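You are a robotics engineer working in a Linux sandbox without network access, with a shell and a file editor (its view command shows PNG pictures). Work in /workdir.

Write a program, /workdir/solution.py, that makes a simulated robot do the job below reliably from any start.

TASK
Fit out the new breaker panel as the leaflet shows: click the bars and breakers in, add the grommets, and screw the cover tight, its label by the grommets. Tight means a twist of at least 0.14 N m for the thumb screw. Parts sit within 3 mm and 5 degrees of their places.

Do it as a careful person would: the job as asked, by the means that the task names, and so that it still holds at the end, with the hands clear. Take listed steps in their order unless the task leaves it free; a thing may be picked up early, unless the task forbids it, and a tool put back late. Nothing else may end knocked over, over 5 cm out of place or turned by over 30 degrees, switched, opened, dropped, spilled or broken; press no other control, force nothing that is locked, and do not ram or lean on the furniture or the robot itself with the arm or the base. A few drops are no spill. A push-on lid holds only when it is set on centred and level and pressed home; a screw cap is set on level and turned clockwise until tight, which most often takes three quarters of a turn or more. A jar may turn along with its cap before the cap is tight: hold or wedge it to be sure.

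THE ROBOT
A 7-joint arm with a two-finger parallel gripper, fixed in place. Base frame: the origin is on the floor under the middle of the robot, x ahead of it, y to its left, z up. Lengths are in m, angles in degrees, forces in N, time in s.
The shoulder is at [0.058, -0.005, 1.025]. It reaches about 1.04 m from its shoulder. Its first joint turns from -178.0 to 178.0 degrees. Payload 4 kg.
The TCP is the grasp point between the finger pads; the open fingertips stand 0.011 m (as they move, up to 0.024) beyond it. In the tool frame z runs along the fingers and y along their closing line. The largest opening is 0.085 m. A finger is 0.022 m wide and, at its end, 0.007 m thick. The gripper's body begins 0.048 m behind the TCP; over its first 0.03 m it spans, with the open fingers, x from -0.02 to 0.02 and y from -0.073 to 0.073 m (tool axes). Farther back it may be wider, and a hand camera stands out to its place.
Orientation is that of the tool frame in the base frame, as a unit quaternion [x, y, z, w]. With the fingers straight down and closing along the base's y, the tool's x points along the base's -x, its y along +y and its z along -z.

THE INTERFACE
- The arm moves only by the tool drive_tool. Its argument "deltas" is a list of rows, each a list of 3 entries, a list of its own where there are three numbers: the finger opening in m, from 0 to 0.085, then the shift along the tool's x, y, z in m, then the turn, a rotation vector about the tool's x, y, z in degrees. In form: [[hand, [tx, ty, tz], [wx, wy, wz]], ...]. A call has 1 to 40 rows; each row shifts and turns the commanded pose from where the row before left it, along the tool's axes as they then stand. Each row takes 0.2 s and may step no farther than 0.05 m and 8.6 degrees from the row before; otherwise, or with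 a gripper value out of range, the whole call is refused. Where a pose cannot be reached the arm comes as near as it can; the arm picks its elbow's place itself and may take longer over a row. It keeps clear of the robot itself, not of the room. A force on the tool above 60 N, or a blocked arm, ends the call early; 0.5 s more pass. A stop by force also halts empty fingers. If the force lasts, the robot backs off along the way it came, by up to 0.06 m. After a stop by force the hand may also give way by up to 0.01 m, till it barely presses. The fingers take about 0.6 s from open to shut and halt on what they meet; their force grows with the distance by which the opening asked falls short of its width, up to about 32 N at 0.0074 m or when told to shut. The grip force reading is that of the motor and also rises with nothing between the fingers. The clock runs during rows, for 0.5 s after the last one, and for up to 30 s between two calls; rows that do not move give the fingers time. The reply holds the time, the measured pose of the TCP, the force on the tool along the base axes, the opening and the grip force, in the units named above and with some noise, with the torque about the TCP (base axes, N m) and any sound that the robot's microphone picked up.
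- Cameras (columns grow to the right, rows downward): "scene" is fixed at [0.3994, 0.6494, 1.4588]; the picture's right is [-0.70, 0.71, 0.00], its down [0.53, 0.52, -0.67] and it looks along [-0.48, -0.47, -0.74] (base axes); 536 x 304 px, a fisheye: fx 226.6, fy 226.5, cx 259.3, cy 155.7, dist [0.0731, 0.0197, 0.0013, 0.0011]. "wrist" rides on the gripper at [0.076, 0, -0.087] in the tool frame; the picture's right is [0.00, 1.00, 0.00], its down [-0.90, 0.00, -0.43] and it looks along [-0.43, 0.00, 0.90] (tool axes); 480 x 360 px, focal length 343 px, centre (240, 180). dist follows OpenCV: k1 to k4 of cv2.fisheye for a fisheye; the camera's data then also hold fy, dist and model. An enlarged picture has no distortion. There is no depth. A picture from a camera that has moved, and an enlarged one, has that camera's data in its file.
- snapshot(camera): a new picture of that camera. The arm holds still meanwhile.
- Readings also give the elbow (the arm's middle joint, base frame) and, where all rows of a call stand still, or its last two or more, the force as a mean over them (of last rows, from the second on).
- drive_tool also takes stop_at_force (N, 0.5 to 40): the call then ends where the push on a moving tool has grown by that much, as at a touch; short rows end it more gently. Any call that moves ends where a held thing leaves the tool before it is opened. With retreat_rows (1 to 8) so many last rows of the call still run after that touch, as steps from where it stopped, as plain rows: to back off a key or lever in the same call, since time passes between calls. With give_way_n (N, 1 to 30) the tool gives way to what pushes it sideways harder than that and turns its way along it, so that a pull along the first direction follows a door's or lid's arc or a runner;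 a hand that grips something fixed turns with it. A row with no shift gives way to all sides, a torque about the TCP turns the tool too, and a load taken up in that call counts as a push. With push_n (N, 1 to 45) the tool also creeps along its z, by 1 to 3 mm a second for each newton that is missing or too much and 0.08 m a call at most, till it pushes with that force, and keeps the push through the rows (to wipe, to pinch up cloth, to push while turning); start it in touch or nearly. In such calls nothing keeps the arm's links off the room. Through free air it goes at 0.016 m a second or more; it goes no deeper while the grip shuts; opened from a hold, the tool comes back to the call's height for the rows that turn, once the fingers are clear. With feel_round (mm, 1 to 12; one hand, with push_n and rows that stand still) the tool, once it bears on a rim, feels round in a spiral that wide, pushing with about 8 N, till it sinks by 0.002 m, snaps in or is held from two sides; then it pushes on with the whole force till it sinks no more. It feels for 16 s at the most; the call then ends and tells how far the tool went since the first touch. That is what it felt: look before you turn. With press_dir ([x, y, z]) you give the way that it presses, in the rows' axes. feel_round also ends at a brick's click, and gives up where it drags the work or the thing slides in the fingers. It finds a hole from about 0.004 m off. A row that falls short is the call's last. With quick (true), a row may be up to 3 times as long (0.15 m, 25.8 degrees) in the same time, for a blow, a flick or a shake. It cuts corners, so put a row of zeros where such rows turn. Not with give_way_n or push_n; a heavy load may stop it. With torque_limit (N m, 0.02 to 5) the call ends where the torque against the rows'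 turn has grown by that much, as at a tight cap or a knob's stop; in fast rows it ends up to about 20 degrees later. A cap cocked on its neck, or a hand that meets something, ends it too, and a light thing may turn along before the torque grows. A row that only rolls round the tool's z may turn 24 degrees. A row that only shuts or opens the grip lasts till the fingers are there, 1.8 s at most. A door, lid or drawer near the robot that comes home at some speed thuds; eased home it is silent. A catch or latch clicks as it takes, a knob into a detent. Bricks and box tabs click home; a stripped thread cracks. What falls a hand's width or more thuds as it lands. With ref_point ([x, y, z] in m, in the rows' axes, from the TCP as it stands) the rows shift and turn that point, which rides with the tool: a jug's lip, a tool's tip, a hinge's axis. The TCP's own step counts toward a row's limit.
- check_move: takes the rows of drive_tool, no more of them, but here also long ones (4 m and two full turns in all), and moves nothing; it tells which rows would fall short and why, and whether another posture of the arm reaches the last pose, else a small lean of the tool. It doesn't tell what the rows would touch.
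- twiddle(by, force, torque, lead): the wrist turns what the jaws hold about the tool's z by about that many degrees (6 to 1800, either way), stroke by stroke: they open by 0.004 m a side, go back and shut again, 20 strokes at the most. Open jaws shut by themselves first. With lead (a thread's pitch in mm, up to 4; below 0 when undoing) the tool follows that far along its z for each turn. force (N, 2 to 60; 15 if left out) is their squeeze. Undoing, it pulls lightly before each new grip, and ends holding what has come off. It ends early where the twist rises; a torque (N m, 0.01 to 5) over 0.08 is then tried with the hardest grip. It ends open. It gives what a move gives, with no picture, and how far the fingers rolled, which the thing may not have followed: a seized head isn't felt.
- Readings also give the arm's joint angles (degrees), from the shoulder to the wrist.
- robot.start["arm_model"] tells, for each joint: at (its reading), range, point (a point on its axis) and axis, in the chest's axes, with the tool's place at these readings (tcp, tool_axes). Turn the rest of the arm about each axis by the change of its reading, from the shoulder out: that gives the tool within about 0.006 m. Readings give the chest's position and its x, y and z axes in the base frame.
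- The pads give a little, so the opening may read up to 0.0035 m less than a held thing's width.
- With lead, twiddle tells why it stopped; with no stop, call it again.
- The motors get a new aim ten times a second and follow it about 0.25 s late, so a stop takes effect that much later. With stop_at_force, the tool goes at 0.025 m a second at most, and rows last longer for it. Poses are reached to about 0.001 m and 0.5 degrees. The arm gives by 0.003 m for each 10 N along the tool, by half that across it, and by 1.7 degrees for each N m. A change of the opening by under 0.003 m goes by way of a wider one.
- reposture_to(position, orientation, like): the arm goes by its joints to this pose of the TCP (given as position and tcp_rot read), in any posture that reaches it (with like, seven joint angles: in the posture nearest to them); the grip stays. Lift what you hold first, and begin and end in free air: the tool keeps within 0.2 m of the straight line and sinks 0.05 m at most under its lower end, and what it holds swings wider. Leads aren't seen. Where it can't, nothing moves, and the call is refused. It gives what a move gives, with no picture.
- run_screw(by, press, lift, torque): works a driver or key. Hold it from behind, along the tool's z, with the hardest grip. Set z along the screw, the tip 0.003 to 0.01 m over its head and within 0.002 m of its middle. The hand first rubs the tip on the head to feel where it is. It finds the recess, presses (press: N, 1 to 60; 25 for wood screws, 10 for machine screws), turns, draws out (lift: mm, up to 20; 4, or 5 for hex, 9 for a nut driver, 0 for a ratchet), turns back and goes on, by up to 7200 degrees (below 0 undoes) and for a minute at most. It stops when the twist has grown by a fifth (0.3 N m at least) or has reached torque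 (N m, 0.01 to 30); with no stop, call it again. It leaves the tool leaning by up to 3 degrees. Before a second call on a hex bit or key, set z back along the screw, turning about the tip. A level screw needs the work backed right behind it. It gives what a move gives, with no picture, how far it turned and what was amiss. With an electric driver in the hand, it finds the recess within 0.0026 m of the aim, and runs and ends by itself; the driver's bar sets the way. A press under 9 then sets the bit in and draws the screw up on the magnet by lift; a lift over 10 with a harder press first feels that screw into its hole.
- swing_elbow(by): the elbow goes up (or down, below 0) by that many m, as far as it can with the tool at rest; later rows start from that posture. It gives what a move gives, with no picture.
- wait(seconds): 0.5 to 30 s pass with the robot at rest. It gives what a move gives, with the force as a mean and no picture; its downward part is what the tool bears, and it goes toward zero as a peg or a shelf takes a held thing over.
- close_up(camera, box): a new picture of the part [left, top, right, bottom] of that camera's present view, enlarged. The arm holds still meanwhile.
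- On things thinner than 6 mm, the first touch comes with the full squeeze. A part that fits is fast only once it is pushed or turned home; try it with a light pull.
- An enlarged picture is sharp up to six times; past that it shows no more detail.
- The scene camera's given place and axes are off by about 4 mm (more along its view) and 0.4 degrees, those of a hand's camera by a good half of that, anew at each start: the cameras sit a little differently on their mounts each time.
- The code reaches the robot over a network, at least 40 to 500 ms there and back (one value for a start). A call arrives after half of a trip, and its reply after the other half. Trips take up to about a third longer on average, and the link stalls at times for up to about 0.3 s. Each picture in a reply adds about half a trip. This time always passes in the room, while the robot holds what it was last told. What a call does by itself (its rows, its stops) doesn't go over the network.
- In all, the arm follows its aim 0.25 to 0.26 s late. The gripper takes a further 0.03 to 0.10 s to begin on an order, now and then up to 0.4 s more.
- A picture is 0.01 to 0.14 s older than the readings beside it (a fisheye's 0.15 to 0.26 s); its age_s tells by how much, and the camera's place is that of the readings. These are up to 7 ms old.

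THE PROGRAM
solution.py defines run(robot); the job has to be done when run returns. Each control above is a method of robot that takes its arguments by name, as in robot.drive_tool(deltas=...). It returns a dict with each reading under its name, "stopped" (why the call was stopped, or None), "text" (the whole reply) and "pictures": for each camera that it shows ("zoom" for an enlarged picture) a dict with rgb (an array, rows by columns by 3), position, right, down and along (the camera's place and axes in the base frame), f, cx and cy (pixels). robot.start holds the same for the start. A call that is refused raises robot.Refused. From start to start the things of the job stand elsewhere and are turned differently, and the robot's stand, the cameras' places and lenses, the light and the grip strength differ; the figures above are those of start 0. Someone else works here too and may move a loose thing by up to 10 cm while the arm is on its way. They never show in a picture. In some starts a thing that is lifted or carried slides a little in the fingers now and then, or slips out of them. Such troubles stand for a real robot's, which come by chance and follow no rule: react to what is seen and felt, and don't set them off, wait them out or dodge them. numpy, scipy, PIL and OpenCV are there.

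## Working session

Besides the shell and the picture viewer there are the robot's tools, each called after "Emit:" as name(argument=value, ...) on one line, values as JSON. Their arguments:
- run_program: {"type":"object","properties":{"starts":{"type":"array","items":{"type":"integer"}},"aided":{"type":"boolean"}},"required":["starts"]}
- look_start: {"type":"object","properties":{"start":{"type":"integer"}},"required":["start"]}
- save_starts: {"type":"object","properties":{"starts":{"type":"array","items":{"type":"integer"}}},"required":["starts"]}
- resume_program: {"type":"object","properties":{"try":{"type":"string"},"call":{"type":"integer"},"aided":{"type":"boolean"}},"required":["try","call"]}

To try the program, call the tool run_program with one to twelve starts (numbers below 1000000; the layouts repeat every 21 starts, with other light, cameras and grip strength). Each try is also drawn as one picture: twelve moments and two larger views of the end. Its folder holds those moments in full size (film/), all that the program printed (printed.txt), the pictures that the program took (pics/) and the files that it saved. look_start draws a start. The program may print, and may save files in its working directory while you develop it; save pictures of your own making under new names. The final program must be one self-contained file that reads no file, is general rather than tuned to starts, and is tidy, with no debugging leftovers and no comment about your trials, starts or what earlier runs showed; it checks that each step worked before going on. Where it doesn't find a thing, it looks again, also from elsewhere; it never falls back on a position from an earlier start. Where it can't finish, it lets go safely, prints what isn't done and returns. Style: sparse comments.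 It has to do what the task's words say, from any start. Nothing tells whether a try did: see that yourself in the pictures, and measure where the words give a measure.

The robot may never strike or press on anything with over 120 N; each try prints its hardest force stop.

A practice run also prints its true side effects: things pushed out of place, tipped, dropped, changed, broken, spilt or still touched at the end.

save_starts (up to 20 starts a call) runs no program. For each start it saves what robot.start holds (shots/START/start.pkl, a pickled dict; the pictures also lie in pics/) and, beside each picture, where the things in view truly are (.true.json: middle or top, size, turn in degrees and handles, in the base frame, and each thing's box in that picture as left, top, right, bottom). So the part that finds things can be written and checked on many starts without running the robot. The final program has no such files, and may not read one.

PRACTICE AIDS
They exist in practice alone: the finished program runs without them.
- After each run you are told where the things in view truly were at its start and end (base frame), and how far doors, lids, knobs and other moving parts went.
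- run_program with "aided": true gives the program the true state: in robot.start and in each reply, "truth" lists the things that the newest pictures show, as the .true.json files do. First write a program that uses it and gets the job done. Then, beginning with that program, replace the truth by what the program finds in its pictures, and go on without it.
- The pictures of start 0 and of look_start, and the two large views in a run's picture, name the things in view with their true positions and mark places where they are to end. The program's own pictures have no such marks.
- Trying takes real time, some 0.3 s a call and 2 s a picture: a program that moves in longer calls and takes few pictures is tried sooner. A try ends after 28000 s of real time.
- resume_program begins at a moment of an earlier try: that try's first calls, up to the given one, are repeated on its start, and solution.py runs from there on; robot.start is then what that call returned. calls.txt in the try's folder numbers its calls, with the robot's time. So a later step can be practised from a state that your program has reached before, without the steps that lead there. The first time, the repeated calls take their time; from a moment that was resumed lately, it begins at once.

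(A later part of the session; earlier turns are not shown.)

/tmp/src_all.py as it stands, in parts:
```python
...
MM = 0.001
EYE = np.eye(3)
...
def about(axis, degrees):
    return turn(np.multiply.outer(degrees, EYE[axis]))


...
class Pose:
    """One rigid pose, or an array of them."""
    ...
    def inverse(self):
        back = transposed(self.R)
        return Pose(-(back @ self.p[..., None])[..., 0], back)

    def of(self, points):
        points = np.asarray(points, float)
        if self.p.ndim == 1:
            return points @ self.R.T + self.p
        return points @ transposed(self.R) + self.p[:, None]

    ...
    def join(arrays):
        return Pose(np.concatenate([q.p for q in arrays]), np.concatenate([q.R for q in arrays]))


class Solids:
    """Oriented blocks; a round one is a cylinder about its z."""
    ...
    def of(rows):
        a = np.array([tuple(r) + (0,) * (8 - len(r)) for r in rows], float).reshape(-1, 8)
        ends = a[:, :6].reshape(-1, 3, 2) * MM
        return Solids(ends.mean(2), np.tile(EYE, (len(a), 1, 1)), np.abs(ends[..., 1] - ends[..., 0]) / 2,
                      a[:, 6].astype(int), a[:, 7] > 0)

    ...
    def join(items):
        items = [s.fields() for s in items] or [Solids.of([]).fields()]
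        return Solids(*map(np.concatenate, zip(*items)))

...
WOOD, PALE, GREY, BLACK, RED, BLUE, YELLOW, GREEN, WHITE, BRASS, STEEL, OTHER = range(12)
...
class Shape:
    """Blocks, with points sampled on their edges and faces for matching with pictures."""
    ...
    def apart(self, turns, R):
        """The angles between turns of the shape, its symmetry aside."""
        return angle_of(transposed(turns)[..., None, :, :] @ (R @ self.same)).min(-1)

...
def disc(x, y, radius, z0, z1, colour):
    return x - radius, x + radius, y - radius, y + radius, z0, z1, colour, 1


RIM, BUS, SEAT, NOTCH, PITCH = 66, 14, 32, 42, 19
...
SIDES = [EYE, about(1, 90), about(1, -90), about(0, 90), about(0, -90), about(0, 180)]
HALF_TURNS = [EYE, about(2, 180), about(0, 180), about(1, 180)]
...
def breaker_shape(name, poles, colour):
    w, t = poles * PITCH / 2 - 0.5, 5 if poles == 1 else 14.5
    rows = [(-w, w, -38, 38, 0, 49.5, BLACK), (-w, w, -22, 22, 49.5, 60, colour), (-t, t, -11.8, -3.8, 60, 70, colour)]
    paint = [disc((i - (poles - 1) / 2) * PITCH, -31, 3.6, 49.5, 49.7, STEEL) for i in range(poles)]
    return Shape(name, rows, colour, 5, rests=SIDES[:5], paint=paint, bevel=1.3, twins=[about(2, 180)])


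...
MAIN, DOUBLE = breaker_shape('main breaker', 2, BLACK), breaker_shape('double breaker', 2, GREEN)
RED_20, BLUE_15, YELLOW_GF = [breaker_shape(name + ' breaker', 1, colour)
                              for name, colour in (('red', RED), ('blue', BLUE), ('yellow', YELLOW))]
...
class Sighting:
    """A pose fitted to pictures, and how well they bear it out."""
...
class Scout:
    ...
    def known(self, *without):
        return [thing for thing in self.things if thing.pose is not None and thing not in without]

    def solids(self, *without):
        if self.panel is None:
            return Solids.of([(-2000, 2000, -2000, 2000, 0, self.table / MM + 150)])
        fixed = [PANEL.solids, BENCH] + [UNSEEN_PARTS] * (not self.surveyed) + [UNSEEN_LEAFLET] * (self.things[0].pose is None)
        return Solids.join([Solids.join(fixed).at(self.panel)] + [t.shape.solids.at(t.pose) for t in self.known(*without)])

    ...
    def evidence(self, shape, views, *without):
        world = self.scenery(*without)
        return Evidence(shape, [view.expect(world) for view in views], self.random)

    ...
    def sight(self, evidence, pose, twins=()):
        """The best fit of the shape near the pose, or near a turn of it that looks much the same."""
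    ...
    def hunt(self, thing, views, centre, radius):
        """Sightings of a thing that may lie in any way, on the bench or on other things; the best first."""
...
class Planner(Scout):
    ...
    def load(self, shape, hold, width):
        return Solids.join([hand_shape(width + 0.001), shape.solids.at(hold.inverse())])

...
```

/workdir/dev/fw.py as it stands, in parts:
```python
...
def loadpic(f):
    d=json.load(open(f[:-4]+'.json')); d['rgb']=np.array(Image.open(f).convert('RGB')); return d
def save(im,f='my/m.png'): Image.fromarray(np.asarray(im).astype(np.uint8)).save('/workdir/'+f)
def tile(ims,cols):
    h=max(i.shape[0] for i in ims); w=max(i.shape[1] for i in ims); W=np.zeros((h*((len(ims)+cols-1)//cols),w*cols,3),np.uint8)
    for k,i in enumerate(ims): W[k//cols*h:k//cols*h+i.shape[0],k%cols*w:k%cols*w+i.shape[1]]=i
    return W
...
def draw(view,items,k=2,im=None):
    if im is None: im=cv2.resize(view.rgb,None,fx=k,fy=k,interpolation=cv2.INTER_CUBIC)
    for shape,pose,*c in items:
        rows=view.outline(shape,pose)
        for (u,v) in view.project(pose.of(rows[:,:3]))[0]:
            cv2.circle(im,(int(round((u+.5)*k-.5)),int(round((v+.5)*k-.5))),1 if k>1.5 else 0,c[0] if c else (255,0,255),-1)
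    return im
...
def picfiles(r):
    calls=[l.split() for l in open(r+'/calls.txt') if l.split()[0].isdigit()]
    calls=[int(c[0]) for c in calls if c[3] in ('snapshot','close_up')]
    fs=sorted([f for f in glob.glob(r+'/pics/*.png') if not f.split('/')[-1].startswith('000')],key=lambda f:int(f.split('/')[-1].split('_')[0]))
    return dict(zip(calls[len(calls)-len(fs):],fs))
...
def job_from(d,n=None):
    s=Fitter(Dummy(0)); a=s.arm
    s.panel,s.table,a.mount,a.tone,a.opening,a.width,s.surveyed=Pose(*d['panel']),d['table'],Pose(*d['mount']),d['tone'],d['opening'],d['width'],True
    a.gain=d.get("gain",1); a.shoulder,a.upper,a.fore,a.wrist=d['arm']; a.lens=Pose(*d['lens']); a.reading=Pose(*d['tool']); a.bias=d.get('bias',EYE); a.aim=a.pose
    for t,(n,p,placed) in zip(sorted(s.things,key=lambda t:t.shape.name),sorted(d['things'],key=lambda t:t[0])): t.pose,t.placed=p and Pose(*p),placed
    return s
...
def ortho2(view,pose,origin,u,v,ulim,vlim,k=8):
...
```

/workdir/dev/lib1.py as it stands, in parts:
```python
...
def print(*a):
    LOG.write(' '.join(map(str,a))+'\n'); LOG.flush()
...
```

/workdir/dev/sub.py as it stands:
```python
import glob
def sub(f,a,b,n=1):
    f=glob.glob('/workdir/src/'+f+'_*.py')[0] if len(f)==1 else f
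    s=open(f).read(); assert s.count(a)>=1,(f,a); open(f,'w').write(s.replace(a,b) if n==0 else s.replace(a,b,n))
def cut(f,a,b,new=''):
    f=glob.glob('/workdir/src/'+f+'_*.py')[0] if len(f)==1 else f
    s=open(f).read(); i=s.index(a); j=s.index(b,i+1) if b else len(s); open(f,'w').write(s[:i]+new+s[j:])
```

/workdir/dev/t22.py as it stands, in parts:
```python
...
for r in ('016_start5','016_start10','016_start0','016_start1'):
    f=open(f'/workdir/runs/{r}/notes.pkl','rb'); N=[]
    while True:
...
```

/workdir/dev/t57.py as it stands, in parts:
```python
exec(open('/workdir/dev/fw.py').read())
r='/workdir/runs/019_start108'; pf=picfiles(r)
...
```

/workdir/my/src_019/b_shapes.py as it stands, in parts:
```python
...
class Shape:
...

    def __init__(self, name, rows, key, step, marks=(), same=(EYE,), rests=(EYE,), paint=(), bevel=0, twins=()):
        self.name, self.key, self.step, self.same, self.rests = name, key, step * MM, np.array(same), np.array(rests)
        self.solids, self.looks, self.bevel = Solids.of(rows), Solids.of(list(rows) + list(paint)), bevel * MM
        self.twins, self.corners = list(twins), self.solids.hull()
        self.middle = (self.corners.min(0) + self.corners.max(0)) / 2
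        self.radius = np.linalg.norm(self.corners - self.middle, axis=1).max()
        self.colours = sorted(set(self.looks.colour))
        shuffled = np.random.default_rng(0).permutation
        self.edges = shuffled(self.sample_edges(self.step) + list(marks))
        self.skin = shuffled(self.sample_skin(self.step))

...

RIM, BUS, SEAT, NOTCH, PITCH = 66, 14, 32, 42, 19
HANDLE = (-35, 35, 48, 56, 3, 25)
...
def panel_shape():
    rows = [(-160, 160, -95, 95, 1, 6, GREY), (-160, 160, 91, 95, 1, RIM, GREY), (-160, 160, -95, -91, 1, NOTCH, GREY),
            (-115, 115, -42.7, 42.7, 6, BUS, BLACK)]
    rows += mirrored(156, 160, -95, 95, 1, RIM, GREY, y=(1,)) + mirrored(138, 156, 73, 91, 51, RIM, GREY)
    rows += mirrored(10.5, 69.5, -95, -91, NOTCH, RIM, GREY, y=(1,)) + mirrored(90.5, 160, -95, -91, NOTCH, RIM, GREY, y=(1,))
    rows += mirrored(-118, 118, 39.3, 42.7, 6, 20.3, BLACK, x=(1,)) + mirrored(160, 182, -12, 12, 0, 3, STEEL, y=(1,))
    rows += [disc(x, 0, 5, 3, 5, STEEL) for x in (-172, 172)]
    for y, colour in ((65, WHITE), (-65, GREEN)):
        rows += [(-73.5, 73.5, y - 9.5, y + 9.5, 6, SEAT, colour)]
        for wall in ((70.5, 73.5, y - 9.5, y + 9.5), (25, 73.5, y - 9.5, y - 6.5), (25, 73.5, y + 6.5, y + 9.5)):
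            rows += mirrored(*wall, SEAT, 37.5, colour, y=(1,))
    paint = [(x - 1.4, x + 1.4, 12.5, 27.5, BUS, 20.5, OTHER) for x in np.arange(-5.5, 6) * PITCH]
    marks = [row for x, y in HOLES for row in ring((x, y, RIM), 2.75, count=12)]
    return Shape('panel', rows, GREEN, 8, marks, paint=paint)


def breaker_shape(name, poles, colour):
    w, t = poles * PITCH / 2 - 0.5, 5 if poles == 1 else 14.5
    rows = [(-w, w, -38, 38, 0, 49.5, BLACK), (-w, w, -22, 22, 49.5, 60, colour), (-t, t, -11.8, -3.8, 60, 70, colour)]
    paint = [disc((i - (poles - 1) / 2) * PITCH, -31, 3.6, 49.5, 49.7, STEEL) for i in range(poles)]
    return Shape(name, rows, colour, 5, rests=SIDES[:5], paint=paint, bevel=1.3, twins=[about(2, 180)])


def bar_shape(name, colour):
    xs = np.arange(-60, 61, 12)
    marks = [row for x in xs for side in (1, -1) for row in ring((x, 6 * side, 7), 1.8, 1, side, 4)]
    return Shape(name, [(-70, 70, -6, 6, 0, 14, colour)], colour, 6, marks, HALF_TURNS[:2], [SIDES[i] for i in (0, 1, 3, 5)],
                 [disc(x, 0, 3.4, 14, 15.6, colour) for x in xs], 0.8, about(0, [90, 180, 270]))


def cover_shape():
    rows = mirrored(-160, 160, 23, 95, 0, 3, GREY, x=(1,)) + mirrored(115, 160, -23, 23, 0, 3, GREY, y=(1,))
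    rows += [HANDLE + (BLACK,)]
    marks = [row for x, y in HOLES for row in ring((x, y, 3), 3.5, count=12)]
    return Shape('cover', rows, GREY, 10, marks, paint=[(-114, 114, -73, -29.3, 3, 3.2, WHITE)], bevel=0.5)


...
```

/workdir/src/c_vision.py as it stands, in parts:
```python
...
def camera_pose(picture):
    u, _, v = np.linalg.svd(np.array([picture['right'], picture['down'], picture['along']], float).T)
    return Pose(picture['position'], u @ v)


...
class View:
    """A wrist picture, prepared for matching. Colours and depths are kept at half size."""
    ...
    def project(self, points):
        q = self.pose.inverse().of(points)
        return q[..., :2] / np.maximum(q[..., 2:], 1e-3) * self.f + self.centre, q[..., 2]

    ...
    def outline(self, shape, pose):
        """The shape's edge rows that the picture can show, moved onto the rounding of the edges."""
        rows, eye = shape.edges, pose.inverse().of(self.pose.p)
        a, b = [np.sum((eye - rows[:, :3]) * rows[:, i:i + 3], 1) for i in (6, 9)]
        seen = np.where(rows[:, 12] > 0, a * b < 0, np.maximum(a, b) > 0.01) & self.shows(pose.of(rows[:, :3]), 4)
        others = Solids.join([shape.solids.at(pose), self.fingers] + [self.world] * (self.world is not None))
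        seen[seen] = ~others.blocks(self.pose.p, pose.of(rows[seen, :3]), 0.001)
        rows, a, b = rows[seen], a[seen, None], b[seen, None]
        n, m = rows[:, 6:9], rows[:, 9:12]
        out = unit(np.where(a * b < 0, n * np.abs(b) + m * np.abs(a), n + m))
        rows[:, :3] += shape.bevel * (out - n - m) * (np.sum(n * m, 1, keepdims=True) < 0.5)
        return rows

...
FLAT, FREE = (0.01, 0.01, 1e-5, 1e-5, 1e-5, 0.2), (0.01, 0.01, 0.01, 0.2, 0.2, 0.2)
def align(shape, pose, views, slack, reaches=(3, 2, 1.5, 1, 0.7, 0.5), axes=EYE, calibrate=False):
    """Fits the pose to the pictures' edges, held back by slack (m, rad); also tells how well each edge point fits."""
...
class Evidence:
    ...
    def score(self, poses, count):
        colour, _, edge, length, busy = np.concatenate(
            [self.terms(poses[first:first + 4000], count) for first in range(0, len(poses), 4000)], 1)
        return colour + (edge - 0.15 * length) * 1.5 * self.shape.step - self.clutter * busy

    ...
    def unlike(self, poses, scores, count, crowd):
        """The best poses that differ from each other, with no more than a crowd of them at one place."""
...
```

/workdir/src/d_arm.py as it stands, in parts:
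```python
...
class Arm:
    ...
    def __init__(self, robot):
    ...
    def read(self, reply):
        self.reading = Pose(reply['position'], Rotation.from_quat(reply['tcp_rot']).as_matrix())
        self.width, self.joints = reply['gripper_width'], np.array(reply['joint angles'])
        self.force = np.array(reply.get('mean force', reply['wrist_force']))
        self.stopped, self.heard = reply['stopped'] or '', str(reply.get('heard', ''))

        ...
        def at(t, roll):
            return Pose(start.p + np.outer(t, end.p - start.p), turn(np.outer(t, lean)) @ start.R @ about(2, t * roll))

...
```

View /workdir/my/m.png

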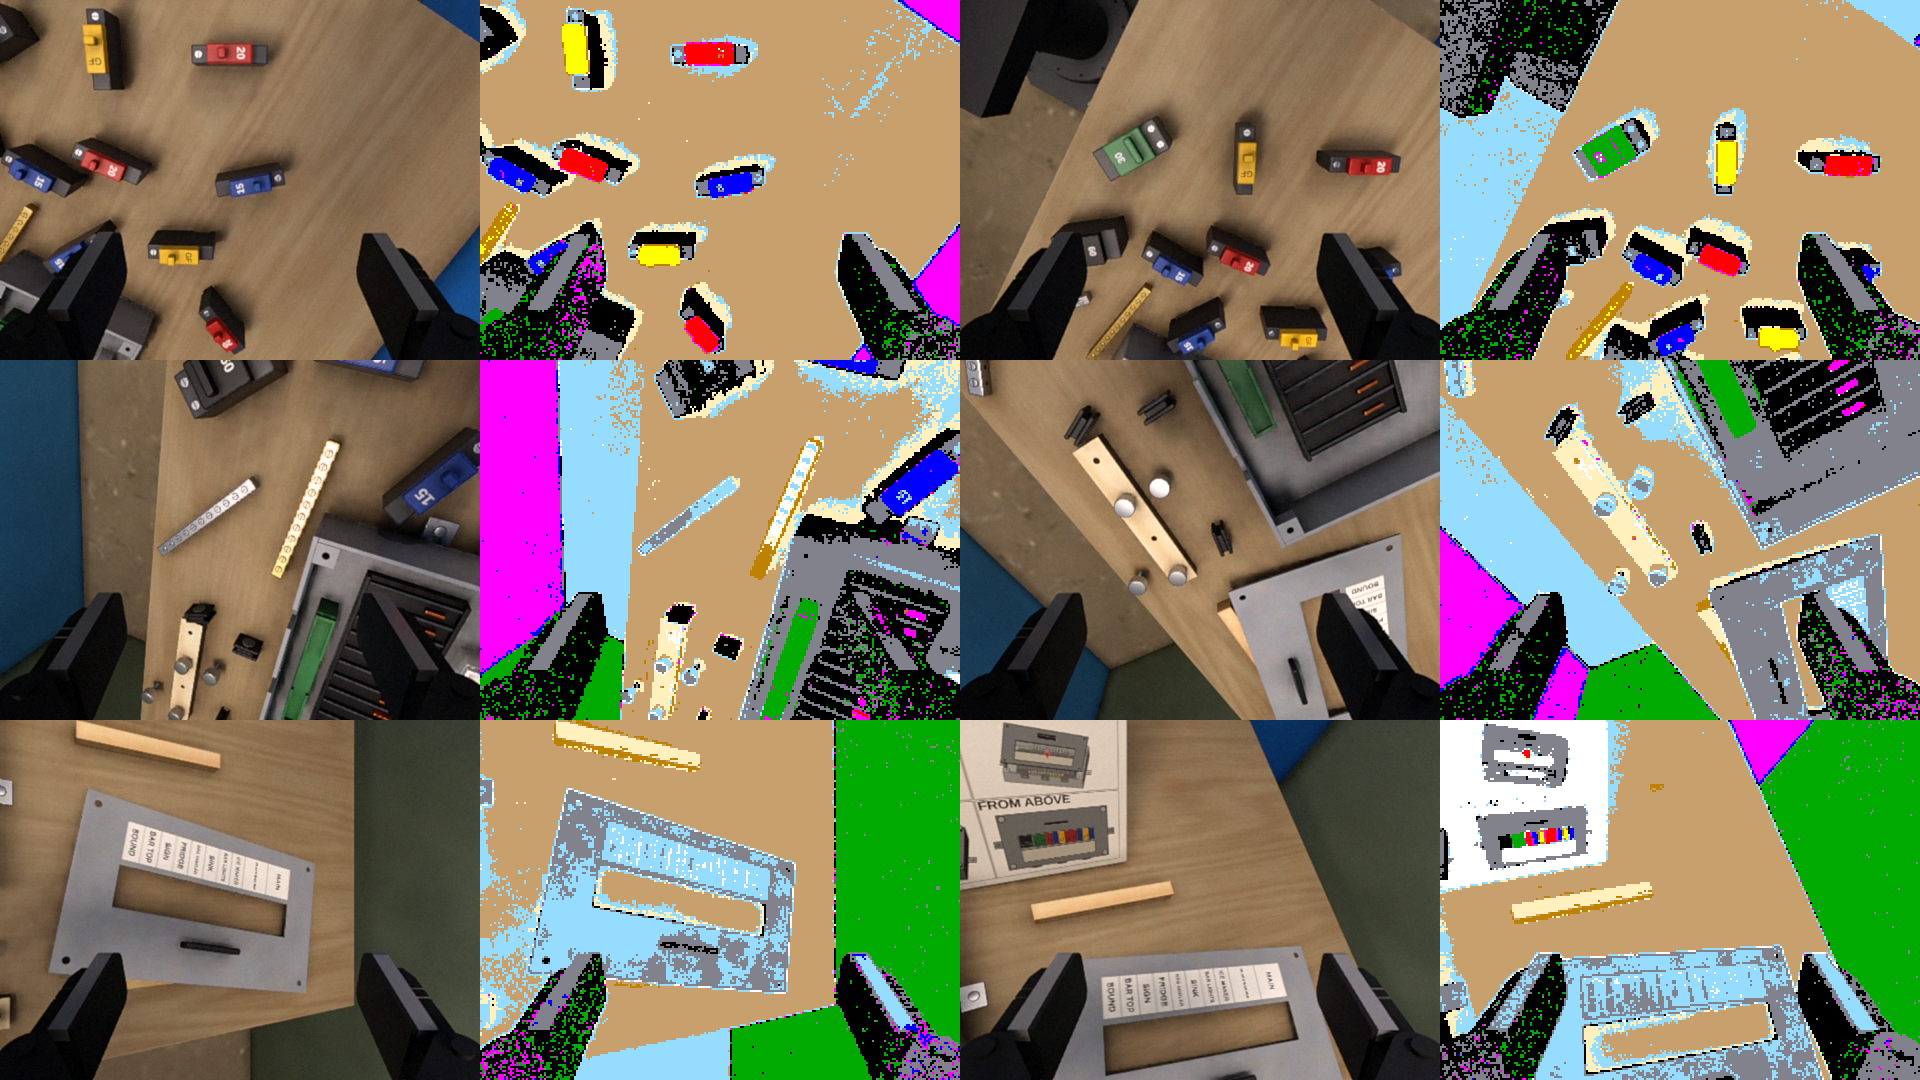

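```bash
cd /workdir/dev; for r in ../runs/019_*; do echo $r; grep "VERDICT\|HELPED" $r/log.txt | grep -v " OK " | cut -c1-150; done; grep -c "VERDICT.* OK " ../runs/019_*/log.txt | tr '\n' ' '
```

```text
../runs/019_start105
239 573/231 VERDICT thumb screw BAD 999 None None calls 13
../runs/019_start106
45 118/76 VERDICT neutral bar BAD 12.7 [0.1 65.5 40.6] 0 calls 9
53 136/112 HELPED True
164 389/196 VERDICT double breaker BAD 999 [-278.0 2.0 30.6] 155 calls 13
172 417/231 HELPED False
../runs/019_start107
88 189/100 VERDICT main breaker BAD 999 [-75.9 35.6 51.7] 155 calls 13
96 214/130 HELPED False
../runs/019_start108
../runs/019_start109
../runs/019_start112
170 411/201 VERDICT main breaker BAD 999 [-88.7 9.2 55.9] 3 calls 13
178 435/235 HELPED False
../runs/019_start114
../runs/019_start116
170 464/186 VERDICT red breaker BAD 64.7 [-327.7 -76.2 14.5] 77 calls 9
178 486/222 HELPED False
../runs/019_start117
553 1145/353 VERDICT blue breaker BAD 999 [-182.5 152.2 8.7] 90 calls 13
561 1167/370 HELPED False
../runs/019_start119
46 123/76 VERDICT neutral bar BAD 4.34 [-9.0 -46.8 27.7] 21 calls 9
54 141/116 HELPED True
../runs/019_start122
878 1802/556 VERDICT thumb screw BAD 999 [-249.5 -94.2 9.5] 91 calls 49
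886 1825/578 HELPED True
913 1928/633 VERDICT thumb screw BAD 12.6 [-249.5 -94.2 9.5] 91 calls 25
921 1944/659 HELPED True
932 1998/678 VERDICT thumb screw BAD 13.2 [-249.5 -94.2 9.5] 91 calls 9
940 2015/696 HELPED True
../runs/019_start124
633 1355/419 VERDICT yellow breaker BAD 999 [-129.5 29.6 40.4] 158 calls 13
641 1376/447 HELPED True
../runs/019_start105/log.txt:37 ../runs/019_start106/log.txt:1 ../runs/019_start107/log.txt:0 ../runs/019_start108/log.txt:0 ../runs/019_start109/log.txt:11 ../runs/019_start112/log.txt:4 ../runs/019_start114/log.txt:16 ../runs/019_start116/log.txt:1 ../runs/019_start117/log.txt:9 ../runs/019_start119/log.txt:1 ../runs/019_start122/log.txt:9 ../runs/019_start124/log.txt:12 
```

```bash
cd /workdir/dev; cat > hn.py <<'E'
exec(open('/workdir/dev/fw.py').read())
def notes(r):
    out=[]
    try: f=open(r+'/notes.pkl','rb')
    except FileNotFoundError: return out
    while True:
        try: out.append(pickle.load(f))
        except EOFError: return out
def case(n,call,run='019'):
    r=f'/workdir/runs/{run}_start{n}'; row=min([x for x in notes(r) if x[1]=='seek'],key=lambda x:abs(x[0]-call))
    end,_,st,first,name,last,t,pose=row
    s=job_from(st); s.arm.width=0.085; pf=picfiles(r)
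    thing=next(x for x in s.things if x.shape.name==name and x.pose is None); thing.last=last
    def view(c):
        pic=loadpic(pf[c]); s.arm.reading=camera_pose(pic)*s.arm.lens.inverse(); v=View(pic,s.arm); v.call=c; return v
    return s,thing,[view(c) for c in sorted(pf) if first<c<=end],t,pose and Pose(*pose)
def crop(v,centre,items=(),half=70,k=3):
    u=v.project(centre)[0]; im=draw(v,items,k); x,y=(np.clip(u,half,[480-half,360-half])*k).astype(int); h=half*k
    im=im[y-h:y+h,x-h:x+h].copy(); cv2.putText(im,str(v.call),(3,14),0,.5,(0,255,0)); return im
E
cat > t58.py <<'E'
exec(open('/workdir/dev/hn.py').read())
ims=[]
for n,c in eval(sys.argv[1]):
    s,thing,vs,t,pose=case(n,c); c=np.array(t['centre']); print(n,thing.shape.name,s.panel.inverse().of(c)/MM,t['tilt'],s.panel.inverse().of(thing.last)/MM,[v.call for v in vs])
    ims+=[cv2.resize(crop(v,c,half=110,k=2),(380,380)) for v in [vs[0],vs[1]]+vs[-3:]]
save(tile(ims,5))
E
OMP_NUM_THREADS=1 python3 t58.py "[(107,96),(112,178),(106,172),(116,178)]"
```

```text
107 main breaker [-75.86  35.56  51.73] 155 [-104.86    2.48  115.8 ] [78, 80, 82, 84, 86, 88, 90, 92, 94, 96]
112 main breaker [-88.72   9.15  55.9 ] 3 [-87.2    0.65 105.14] [160, 162, 164, 166, 168, 170, 172, 174, 176, 178]
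106 double breaker [-278.04    1.98   30.65] 155 [-160.34    4.32  142.34] [154, 156, 158, 160, 162, 164, 166, 168, 170, 172]
116 red breaker [-327.73  -76.23   14.47] 77 [-346.62  -64.92   34.6 ] [164, 166, 168, 170, 172, 174, 176, 178]
```

View /workdir/my/m.png

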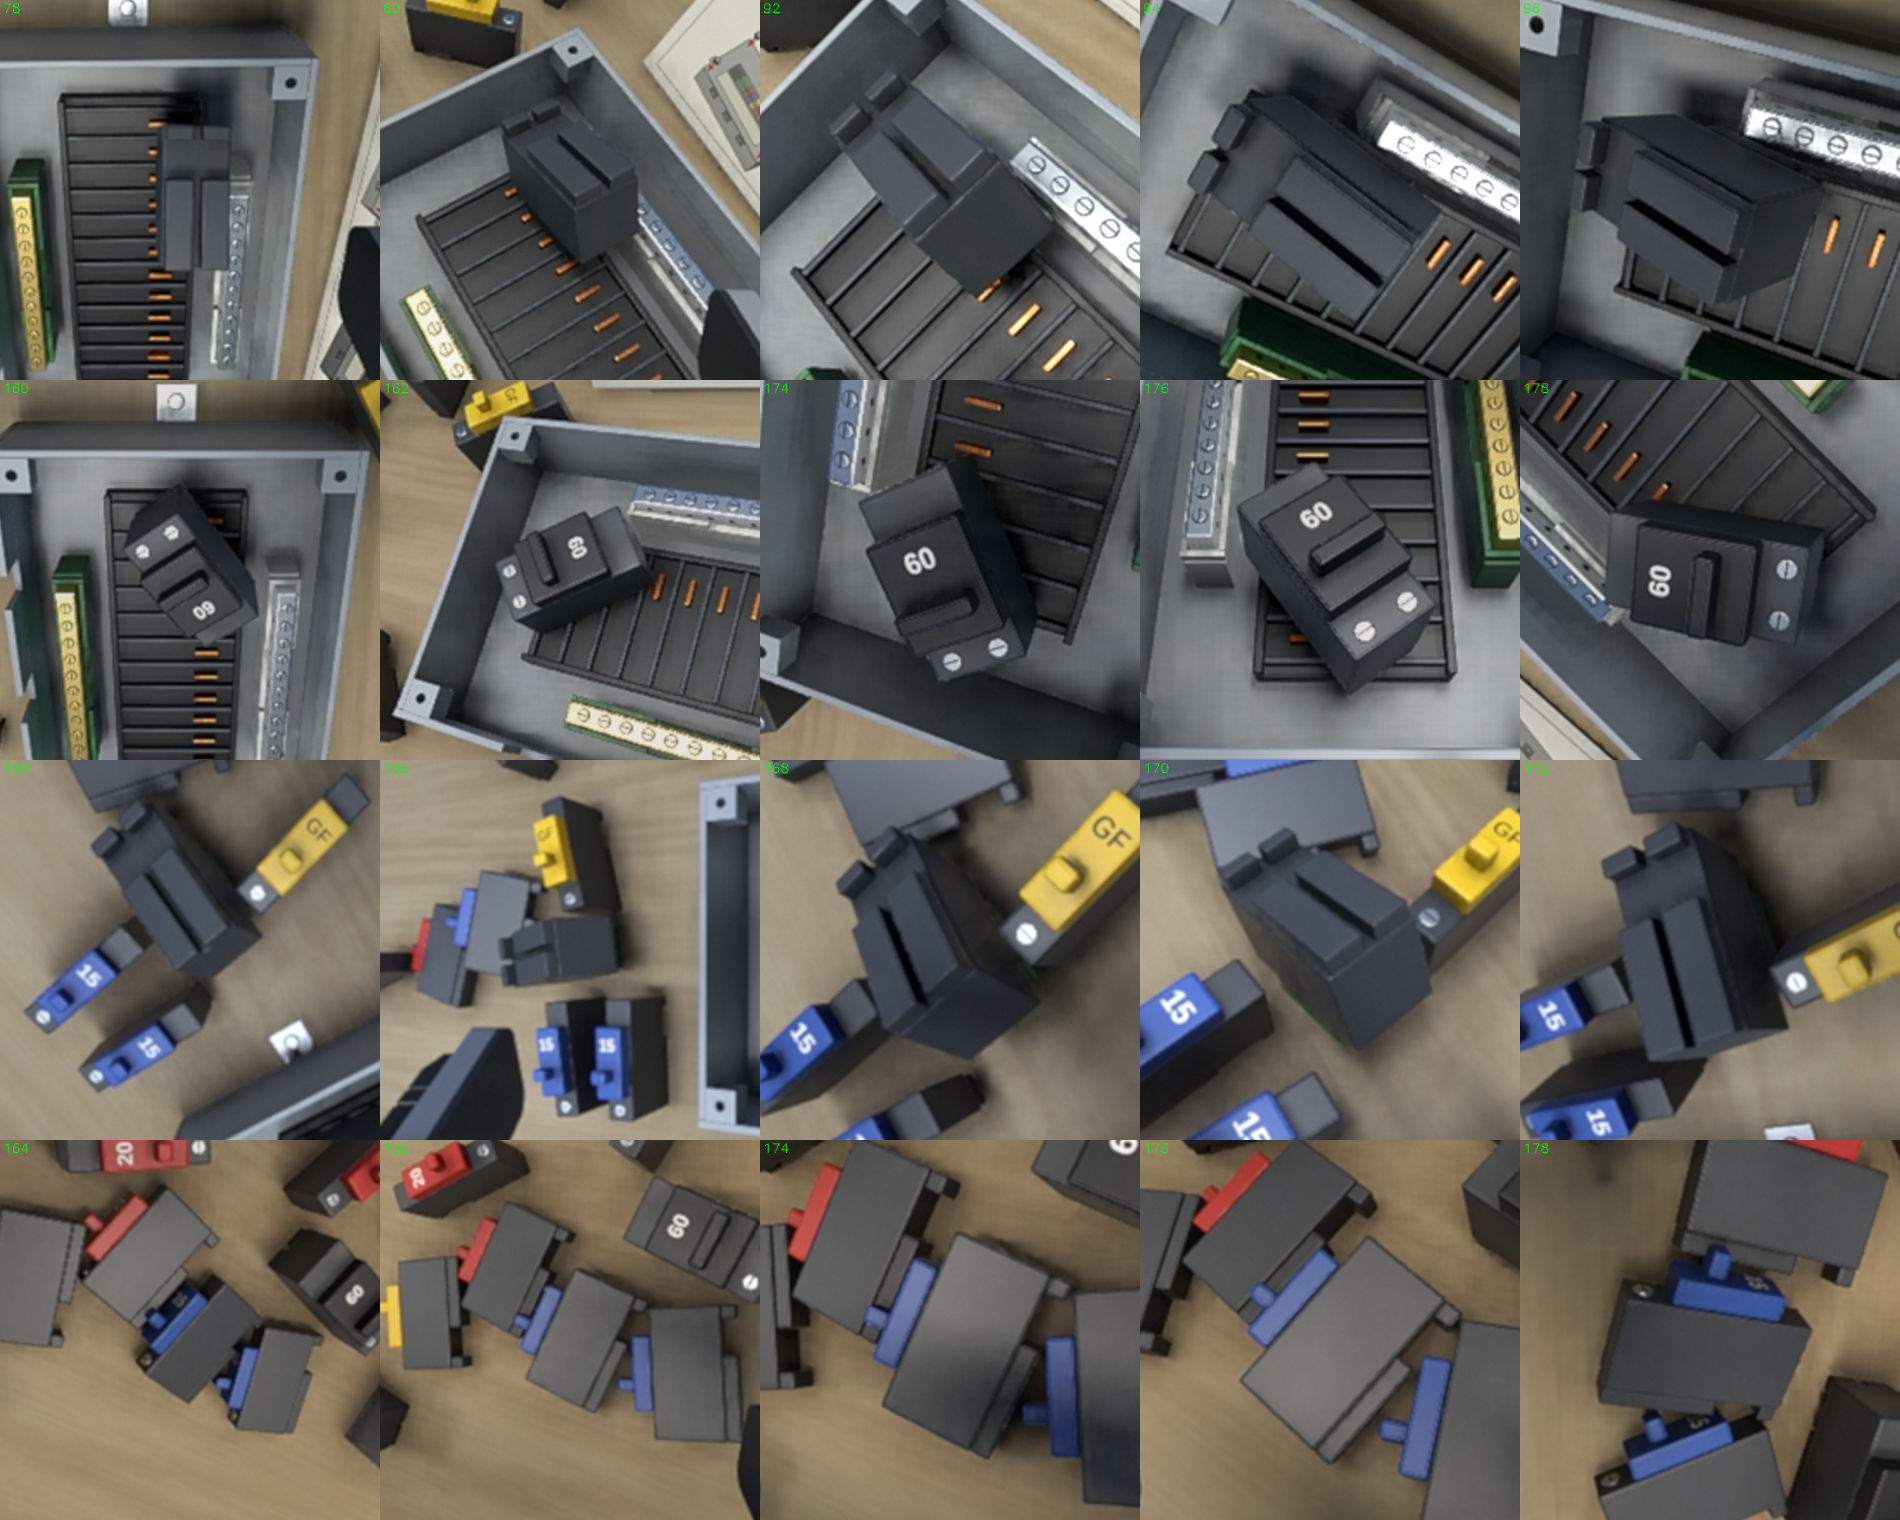

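```bash
cd /workdir/dev; cat > t59.py <<'E'
exec(open('/workdir/dev/hn.py').read())
QUIET[0]=1
s,thing,vs,t,pose=case(116,178); c=np.array(t['centre'])
for o in s.known():
    if o.shape.name.endswith('breaker') and not o.placed and o.shape is not MAIN: o.pose=None
V=vs[-4:]
b=[x for x in s.things if x.shape is BLUE_15][0]
fs=s.hunt(b,V,c,0.15)
for f in fs: print(s.panel.inverse().of(f.pose.of(BLUE_15.middle))/MM,f.pose.R[2],'%.2f %.2f %.2f %.2f'%(f.fit,f.colour,f.edge,f.merit))
f=fs[0]; side=np.sign(f.pose.R[2,0])
ims=[ortho2(v,f.pose,(9*side,0,0),(0,1,0),(0,0,1),(-50,50),(-10,80),5) for v in V]
ims+=[ortho2(v,f.pose,(0,0,0),(0,1,0),(1,0,0),(-50,50),(-45,45),5) for v in V]
save(tile(ims,4))
E
OMP_NUM_THREADS=1 python3 t59.py
```

```text
[-259.04  -81.35    8.6 ] [ 1. -0.  0.] 0.76 0.78 0.47 1.12
[-259.04  -81.35    8.6 ] [1. 0. 0.] 0.76 0.78 0.47 1.12
[-259.04  -81.35    8.6 ] [1. 0. 0.] 0.76 0.77 0.47 1.12
[-259.03  -81.33    8.6 ] [ 1. -0.  0.] 0.76 0.78 0.47 1.11
[-326.57  -76.51    8.6 ] [ 1. -0. -0.] 0.54 0.73 0.29 0.76
[-328.12  -76.11    8.6 ] [-1.  0.  0.] 0.52 0.72 0.28 0.70
[-326.12  -77.02    8.6 ] [ 1. -0. -0.] 0.49 0.73 0.27 0.65
[-325.81  -77.17    8.6 ] [1. 0. 0.] 0.47 0.72 0.25 0.60
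```

View /workdir/my/m.png

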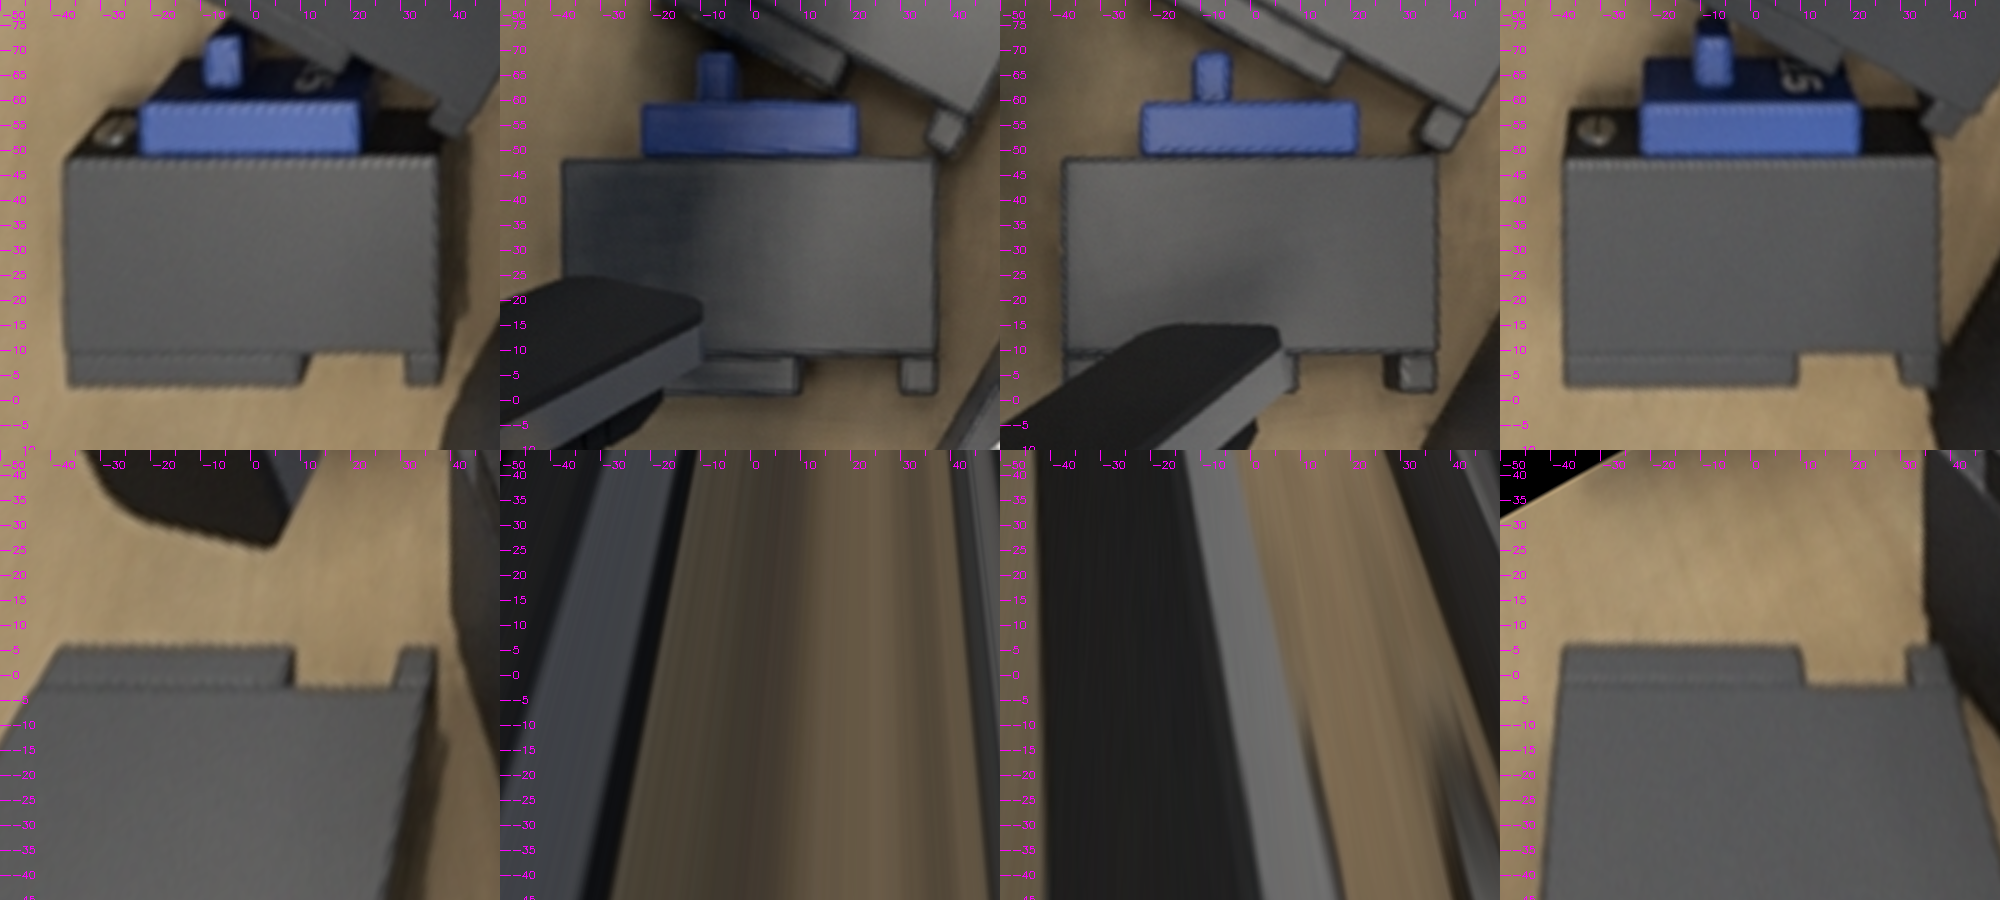

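```bash
cd /workdir/dev; python3 - <<'E'
from sub import *
sub('b','''    def __init__(self, name, rows, key, step, marks=(), same=(EYE,), rests=(EYE,), paint=(), bevel=0, twins=()):''','''    def __init__(self, name, rows, key, step, marks=(), same=(EYE,), rests=(EYE,), looks=None, bevel=0, twins=()):''')
sub('b',"Solids.of(list(rows) + list(paint))","Solids.of(looks or rows)")
sub('b',"marks, paint=paint)","marks, looks=rows + paint)")
cut('b',"def breaker_shape","def bar_shape",'''def breaker_shape(name, poles, colour):
    w, t = poles * PITCH / 2 - 0.5, 5 if poles == 1 else 14.5
    top = [(-w, w, -22, 22, 49.5, 60, colour), (-t, t, -11.8, -3.8, 60, 70, colour)]
    looks = [(-w, w, -38, 38, FOOT, 49.5, BLACK)] + top
    for x in (np.arange(poles) - (poles - 1) / 2) * PITCH:
        looks += [(x - FW, x + FW, y0, y1, 0, FOOT, BLACK) for y0, y1 in ((-38, 10), (30, 38))] + [disc(x, -31, 3.6, 49.5, 49.7, STEEL)]
    return Shape(name, [(-w, w, -38, 38, 0, 49.5, BLACK)] + top, colour, 5, rests=SIDES[:5], looks=looks, bevel=1.3,
                 twins=[about(2, 180)])


''')
sub('b',"RIM, BUS,","FOOT, FW = 8.5, 7\nRIM, BUS,")
cut('b',"    return Shape(name, [(-70, 70, -6, 6, 0, 14, colour)]","\n\ndef cover_shape",'''    rows = [(-70, 70, -6, 6, 0, 14, colour)]
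    return Shape(name, rows, colour, 6, marks, HALF_TURNS[:2], [SIDES[i] for i in (0, 1, 3, 5)],
                 rows + [disc(x, 0, 3.4, 14, 15.6, colour) for x in xs], 0.8, about(0, [90, 180, 270]))
''')
sub('b',"paint=[(-114, 114, -73, -29.3, 3, 3.2, WHITE)]","looks=rows + [(-114, 114, -73, -29.3, 3, 3.2, WHITE)]")
sub('c',"others = Solids.join([shape.solids.at(pose), self.fingers]","others = Solids.join([shape.looks.at(pose), self.fingers]")
E
cat > t60.py <<'E'
exec(open('/workdir/dev/hn.py').read())
QUIET[0]=1
s,thing,vs,t,pose=case(116,178); c=np.array(t['centre'])
for o in s.known():
    if o.shape.name.endswith('breaker') and not o.placed and o.shape is not MAIN: o.pose=None
V=vs[-4:]; b=[x for x in s.things if x.shape is BLUE_15][0]
p=s.hunt(b,V,c,0.15)[0].pose
s2,th2,vs2,t2,_=case(106,172); V2=vs2[-4:]; c2=np.array(t2['centre'])
for o in s2.known():
    if np.linalg.norm(o.middle-c2)<0.16 and o.shape in (RED_20,BLUE_15): o.pose=None
ev=s2.evidence(DOUBLE,V2,th2)
best=[]
for yaw in range(0,360,15):
  for sg in (1,-1):
    R=about(2,yaw)@about(0,155*sg); P=Pose(c2-R@DOUBLE.middle,R); best.append(Sighting(ev,P,FREE,(6,4,3,2,1.5,1,0.7)))
f=max(best,key=lambda f:f.merit); print(f.fit,f.colour,f.edge,f.merit,(f.pose.of(DOUBLE.middle)-c2)/MM)
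for FOOT in (7.5,8,8.5,9,9.5):
  out=[]
  for FW in (6,6.5,7,7.5,8):
    sh=breaker_shape('blue breaker',1,BLUE); sd=breaker_shape('d',2,GREEN)
    a=align(sh,p,V,FLAT,(1.5,1,0.7))[1].mean(); b=align(sd,f.pose,V2,FREE,(1.5,1,0.7))[1].mean(); out.append('%.3f/%.3f'%(a,b))
  print(FOOT,*out)
FOOT,FW=8.5,7
save(tile([crop(v,c2,[(DOUBLE,f.pose)],80,3) for v in V2]+[crop(v,p.p,[(BLUE_15,p)],80,3) for v in V],4))
E
OMP_NUM_THREADS=1 python3 t60.py
```

```text
0.7064307557866286 0.7408087364594012 0.38082756452352035 0.8804977687799124 [-0.9   0.2   0.07]
7.5 0.750/0.592 0.744/0.658 0.741/0.736 0.737/0.784 0.732/0.764
8 0.741/0.590 0.733/0.653 0.732/0.731 0.726/0.784 0.723/0.762
8.5 0.752/0.590 0.741/0.652 0.735/0.728 0.730/0.780 0.727/0.760
9 0.772/0.583 0.764/0.647 0.757/0.723 0.753/0.772 0.749/0.755
9.5 0.779/0.576 0.774/0.640 0.770/0.717 0.762/0.769 0.761/0.752
```

View /workdir/my/m.png

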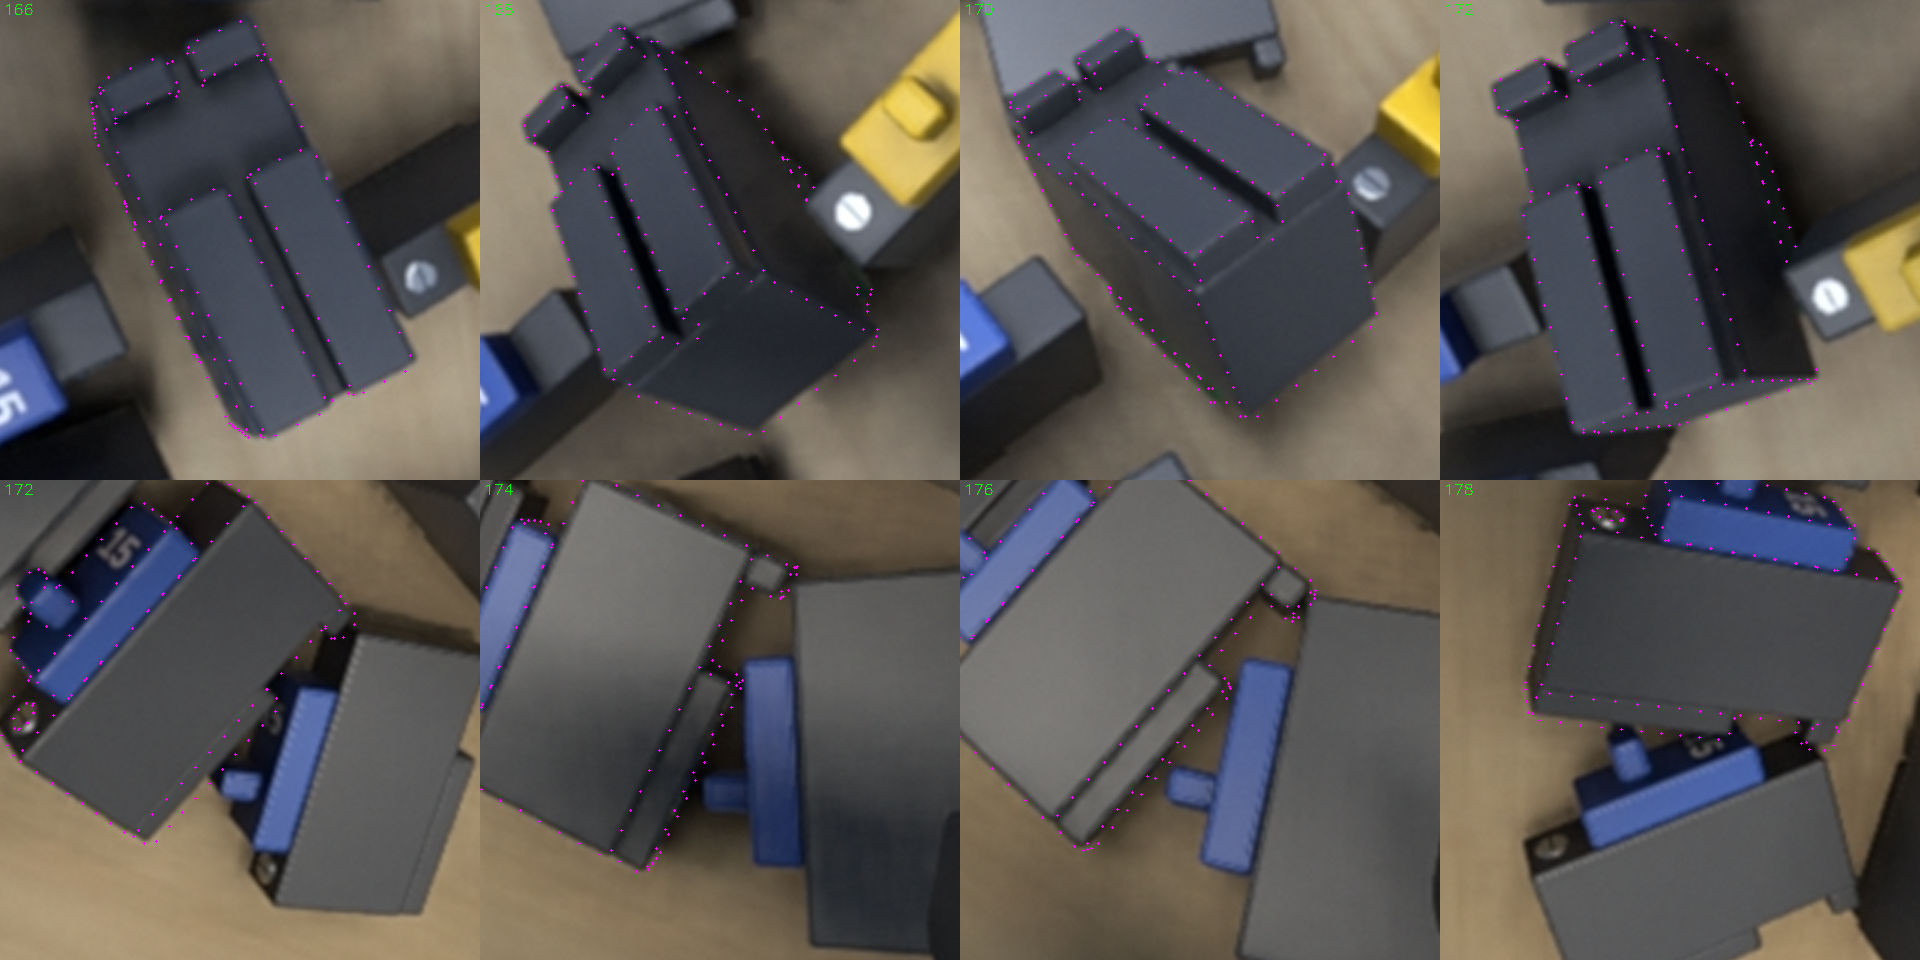

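```bash
cd /workdir/dev; python3 - <<'E'
from sub import *
sub('b',"FOOT, FW = 8.5, 7\n","")
sub('b',"(-w, w, -38, 38, FOOT, 49.5, BLACK)","(-w, w, -38, 38, 9, 49.5, BLACK)")
sub('b',"""[(x - FW, x + FW, y0, y1, 0, FOOT, BLACK) for y0, y1 in ((-38, 10), (30, 38))] + [disc(x, -31, 3.6, 49.5, 49.7, STEEL)]""",
"""[(x - 7.5, x + 7.5, *ys, 0.5, 9, BLACK) for ys in ((-38, 10), (30, 38))] + [disc(x, -31, 3.6, 49.5, 49.7, STEEL)]""")
E
cat > t61.py <<'E'
exec(open('/workdir/dev/hn.py').read())
QUIET[0]=1
G=[]
for r in sorted(glob.glob('/workdir/runs/019_*')):
    n=int(r.split('start')[1])
    for row in notes(r):
        if row[1]!='seek' or row[6] is None: continue
        s,thing,vs,t,pose=case(n,row[0]); c=np.array(t['centre']); sh=thing.shape
        V=vs[-4:]; ev=s.evidence(sh,V,thing)
        if pose is None or np.linalg.norm(pose.of(sh.middle)-c)>0.004:
            rnd=np.random.default_rng(0); N=6000
            R=about(2,rnd.uniform(0,360,N))@about(0,np.full(N,float(t['tilt'])))@about(2,rnd.uniform(0,360,N)); P=Pose(c-R@sh.middle,R)
            P=ev.unlike(P,ev.score(P,200),12,12)
            f=max([Sighting(ev,P[i],FREE,(4,3,2,1.5,1,0.7)) for i in range(len(P))],key=lambda f:f.merit); new=1
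        else: f=s.sight(ev,pose,sh.twins); new=0
        err=np.linalg.norm(f.pose.of(sh.middle)-c)/MM
        if new or err>2.5 or f.fit<0.62: print(n,row[0],sh.name,new,s.panel.inverse().of(c).round(3)*1000,t['tilt'],'fit %.2f col %.2f edge %.2f merit %.2f lead %.2f err %.1f'%(f.fit,f.colour,f.edge,f.merit,f.lead,err),'turned',0 if new else int(sh.apart(f.pose.R,pose.R)),flush=True)
        G.append((n,row[0],sh.name,f.pose.p,f.pose.R,err,t['tilt']))
pickle.dump(G,open('/workdir/my/gt019.pkl','wb')); print(len(G))
E
OMP_NUM_THREADS=1 python3 t61.py
```

```text
106 172 double breaker 1 [-278.    2.   31.] 155 fit 0.77 col 0.69 edge 0.37 merit 0.87 lead -0.09 err 1.0 turned 0
107 96 main breaker 1 [-76.  36.  52.] 155 fit 0.83 col -0.26 edge 0.35 merit 0.78 lead 0.03 err 1.2 turned 0
112 178 main breaker 1 [-89.   9.  56.] 3 fit 0.84 col -0.09 edge 0.40 merit 1.00 lead 0.39 err 1.1 turned 0
116 178 red breaker 1 [-328.  -76.   14.] 77 fit 0.78 col 0.70 edge 0.47 merit 1.25 lead -0.22 err 1.2 turned 0
117 561 blue breaker 1 [-183.  152.    9.] 90 fit 0.86 col 0.91 edge 0.55 merit 0.80 lead 0.14 err 1.3 turned 0
119 74 neutral bar 0 [-10. -50.  12.] 0 fit 0.78 col 0.25 edge 0.44 merit 0.73 lead 0.97 err 2.7 turned 9
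112
```

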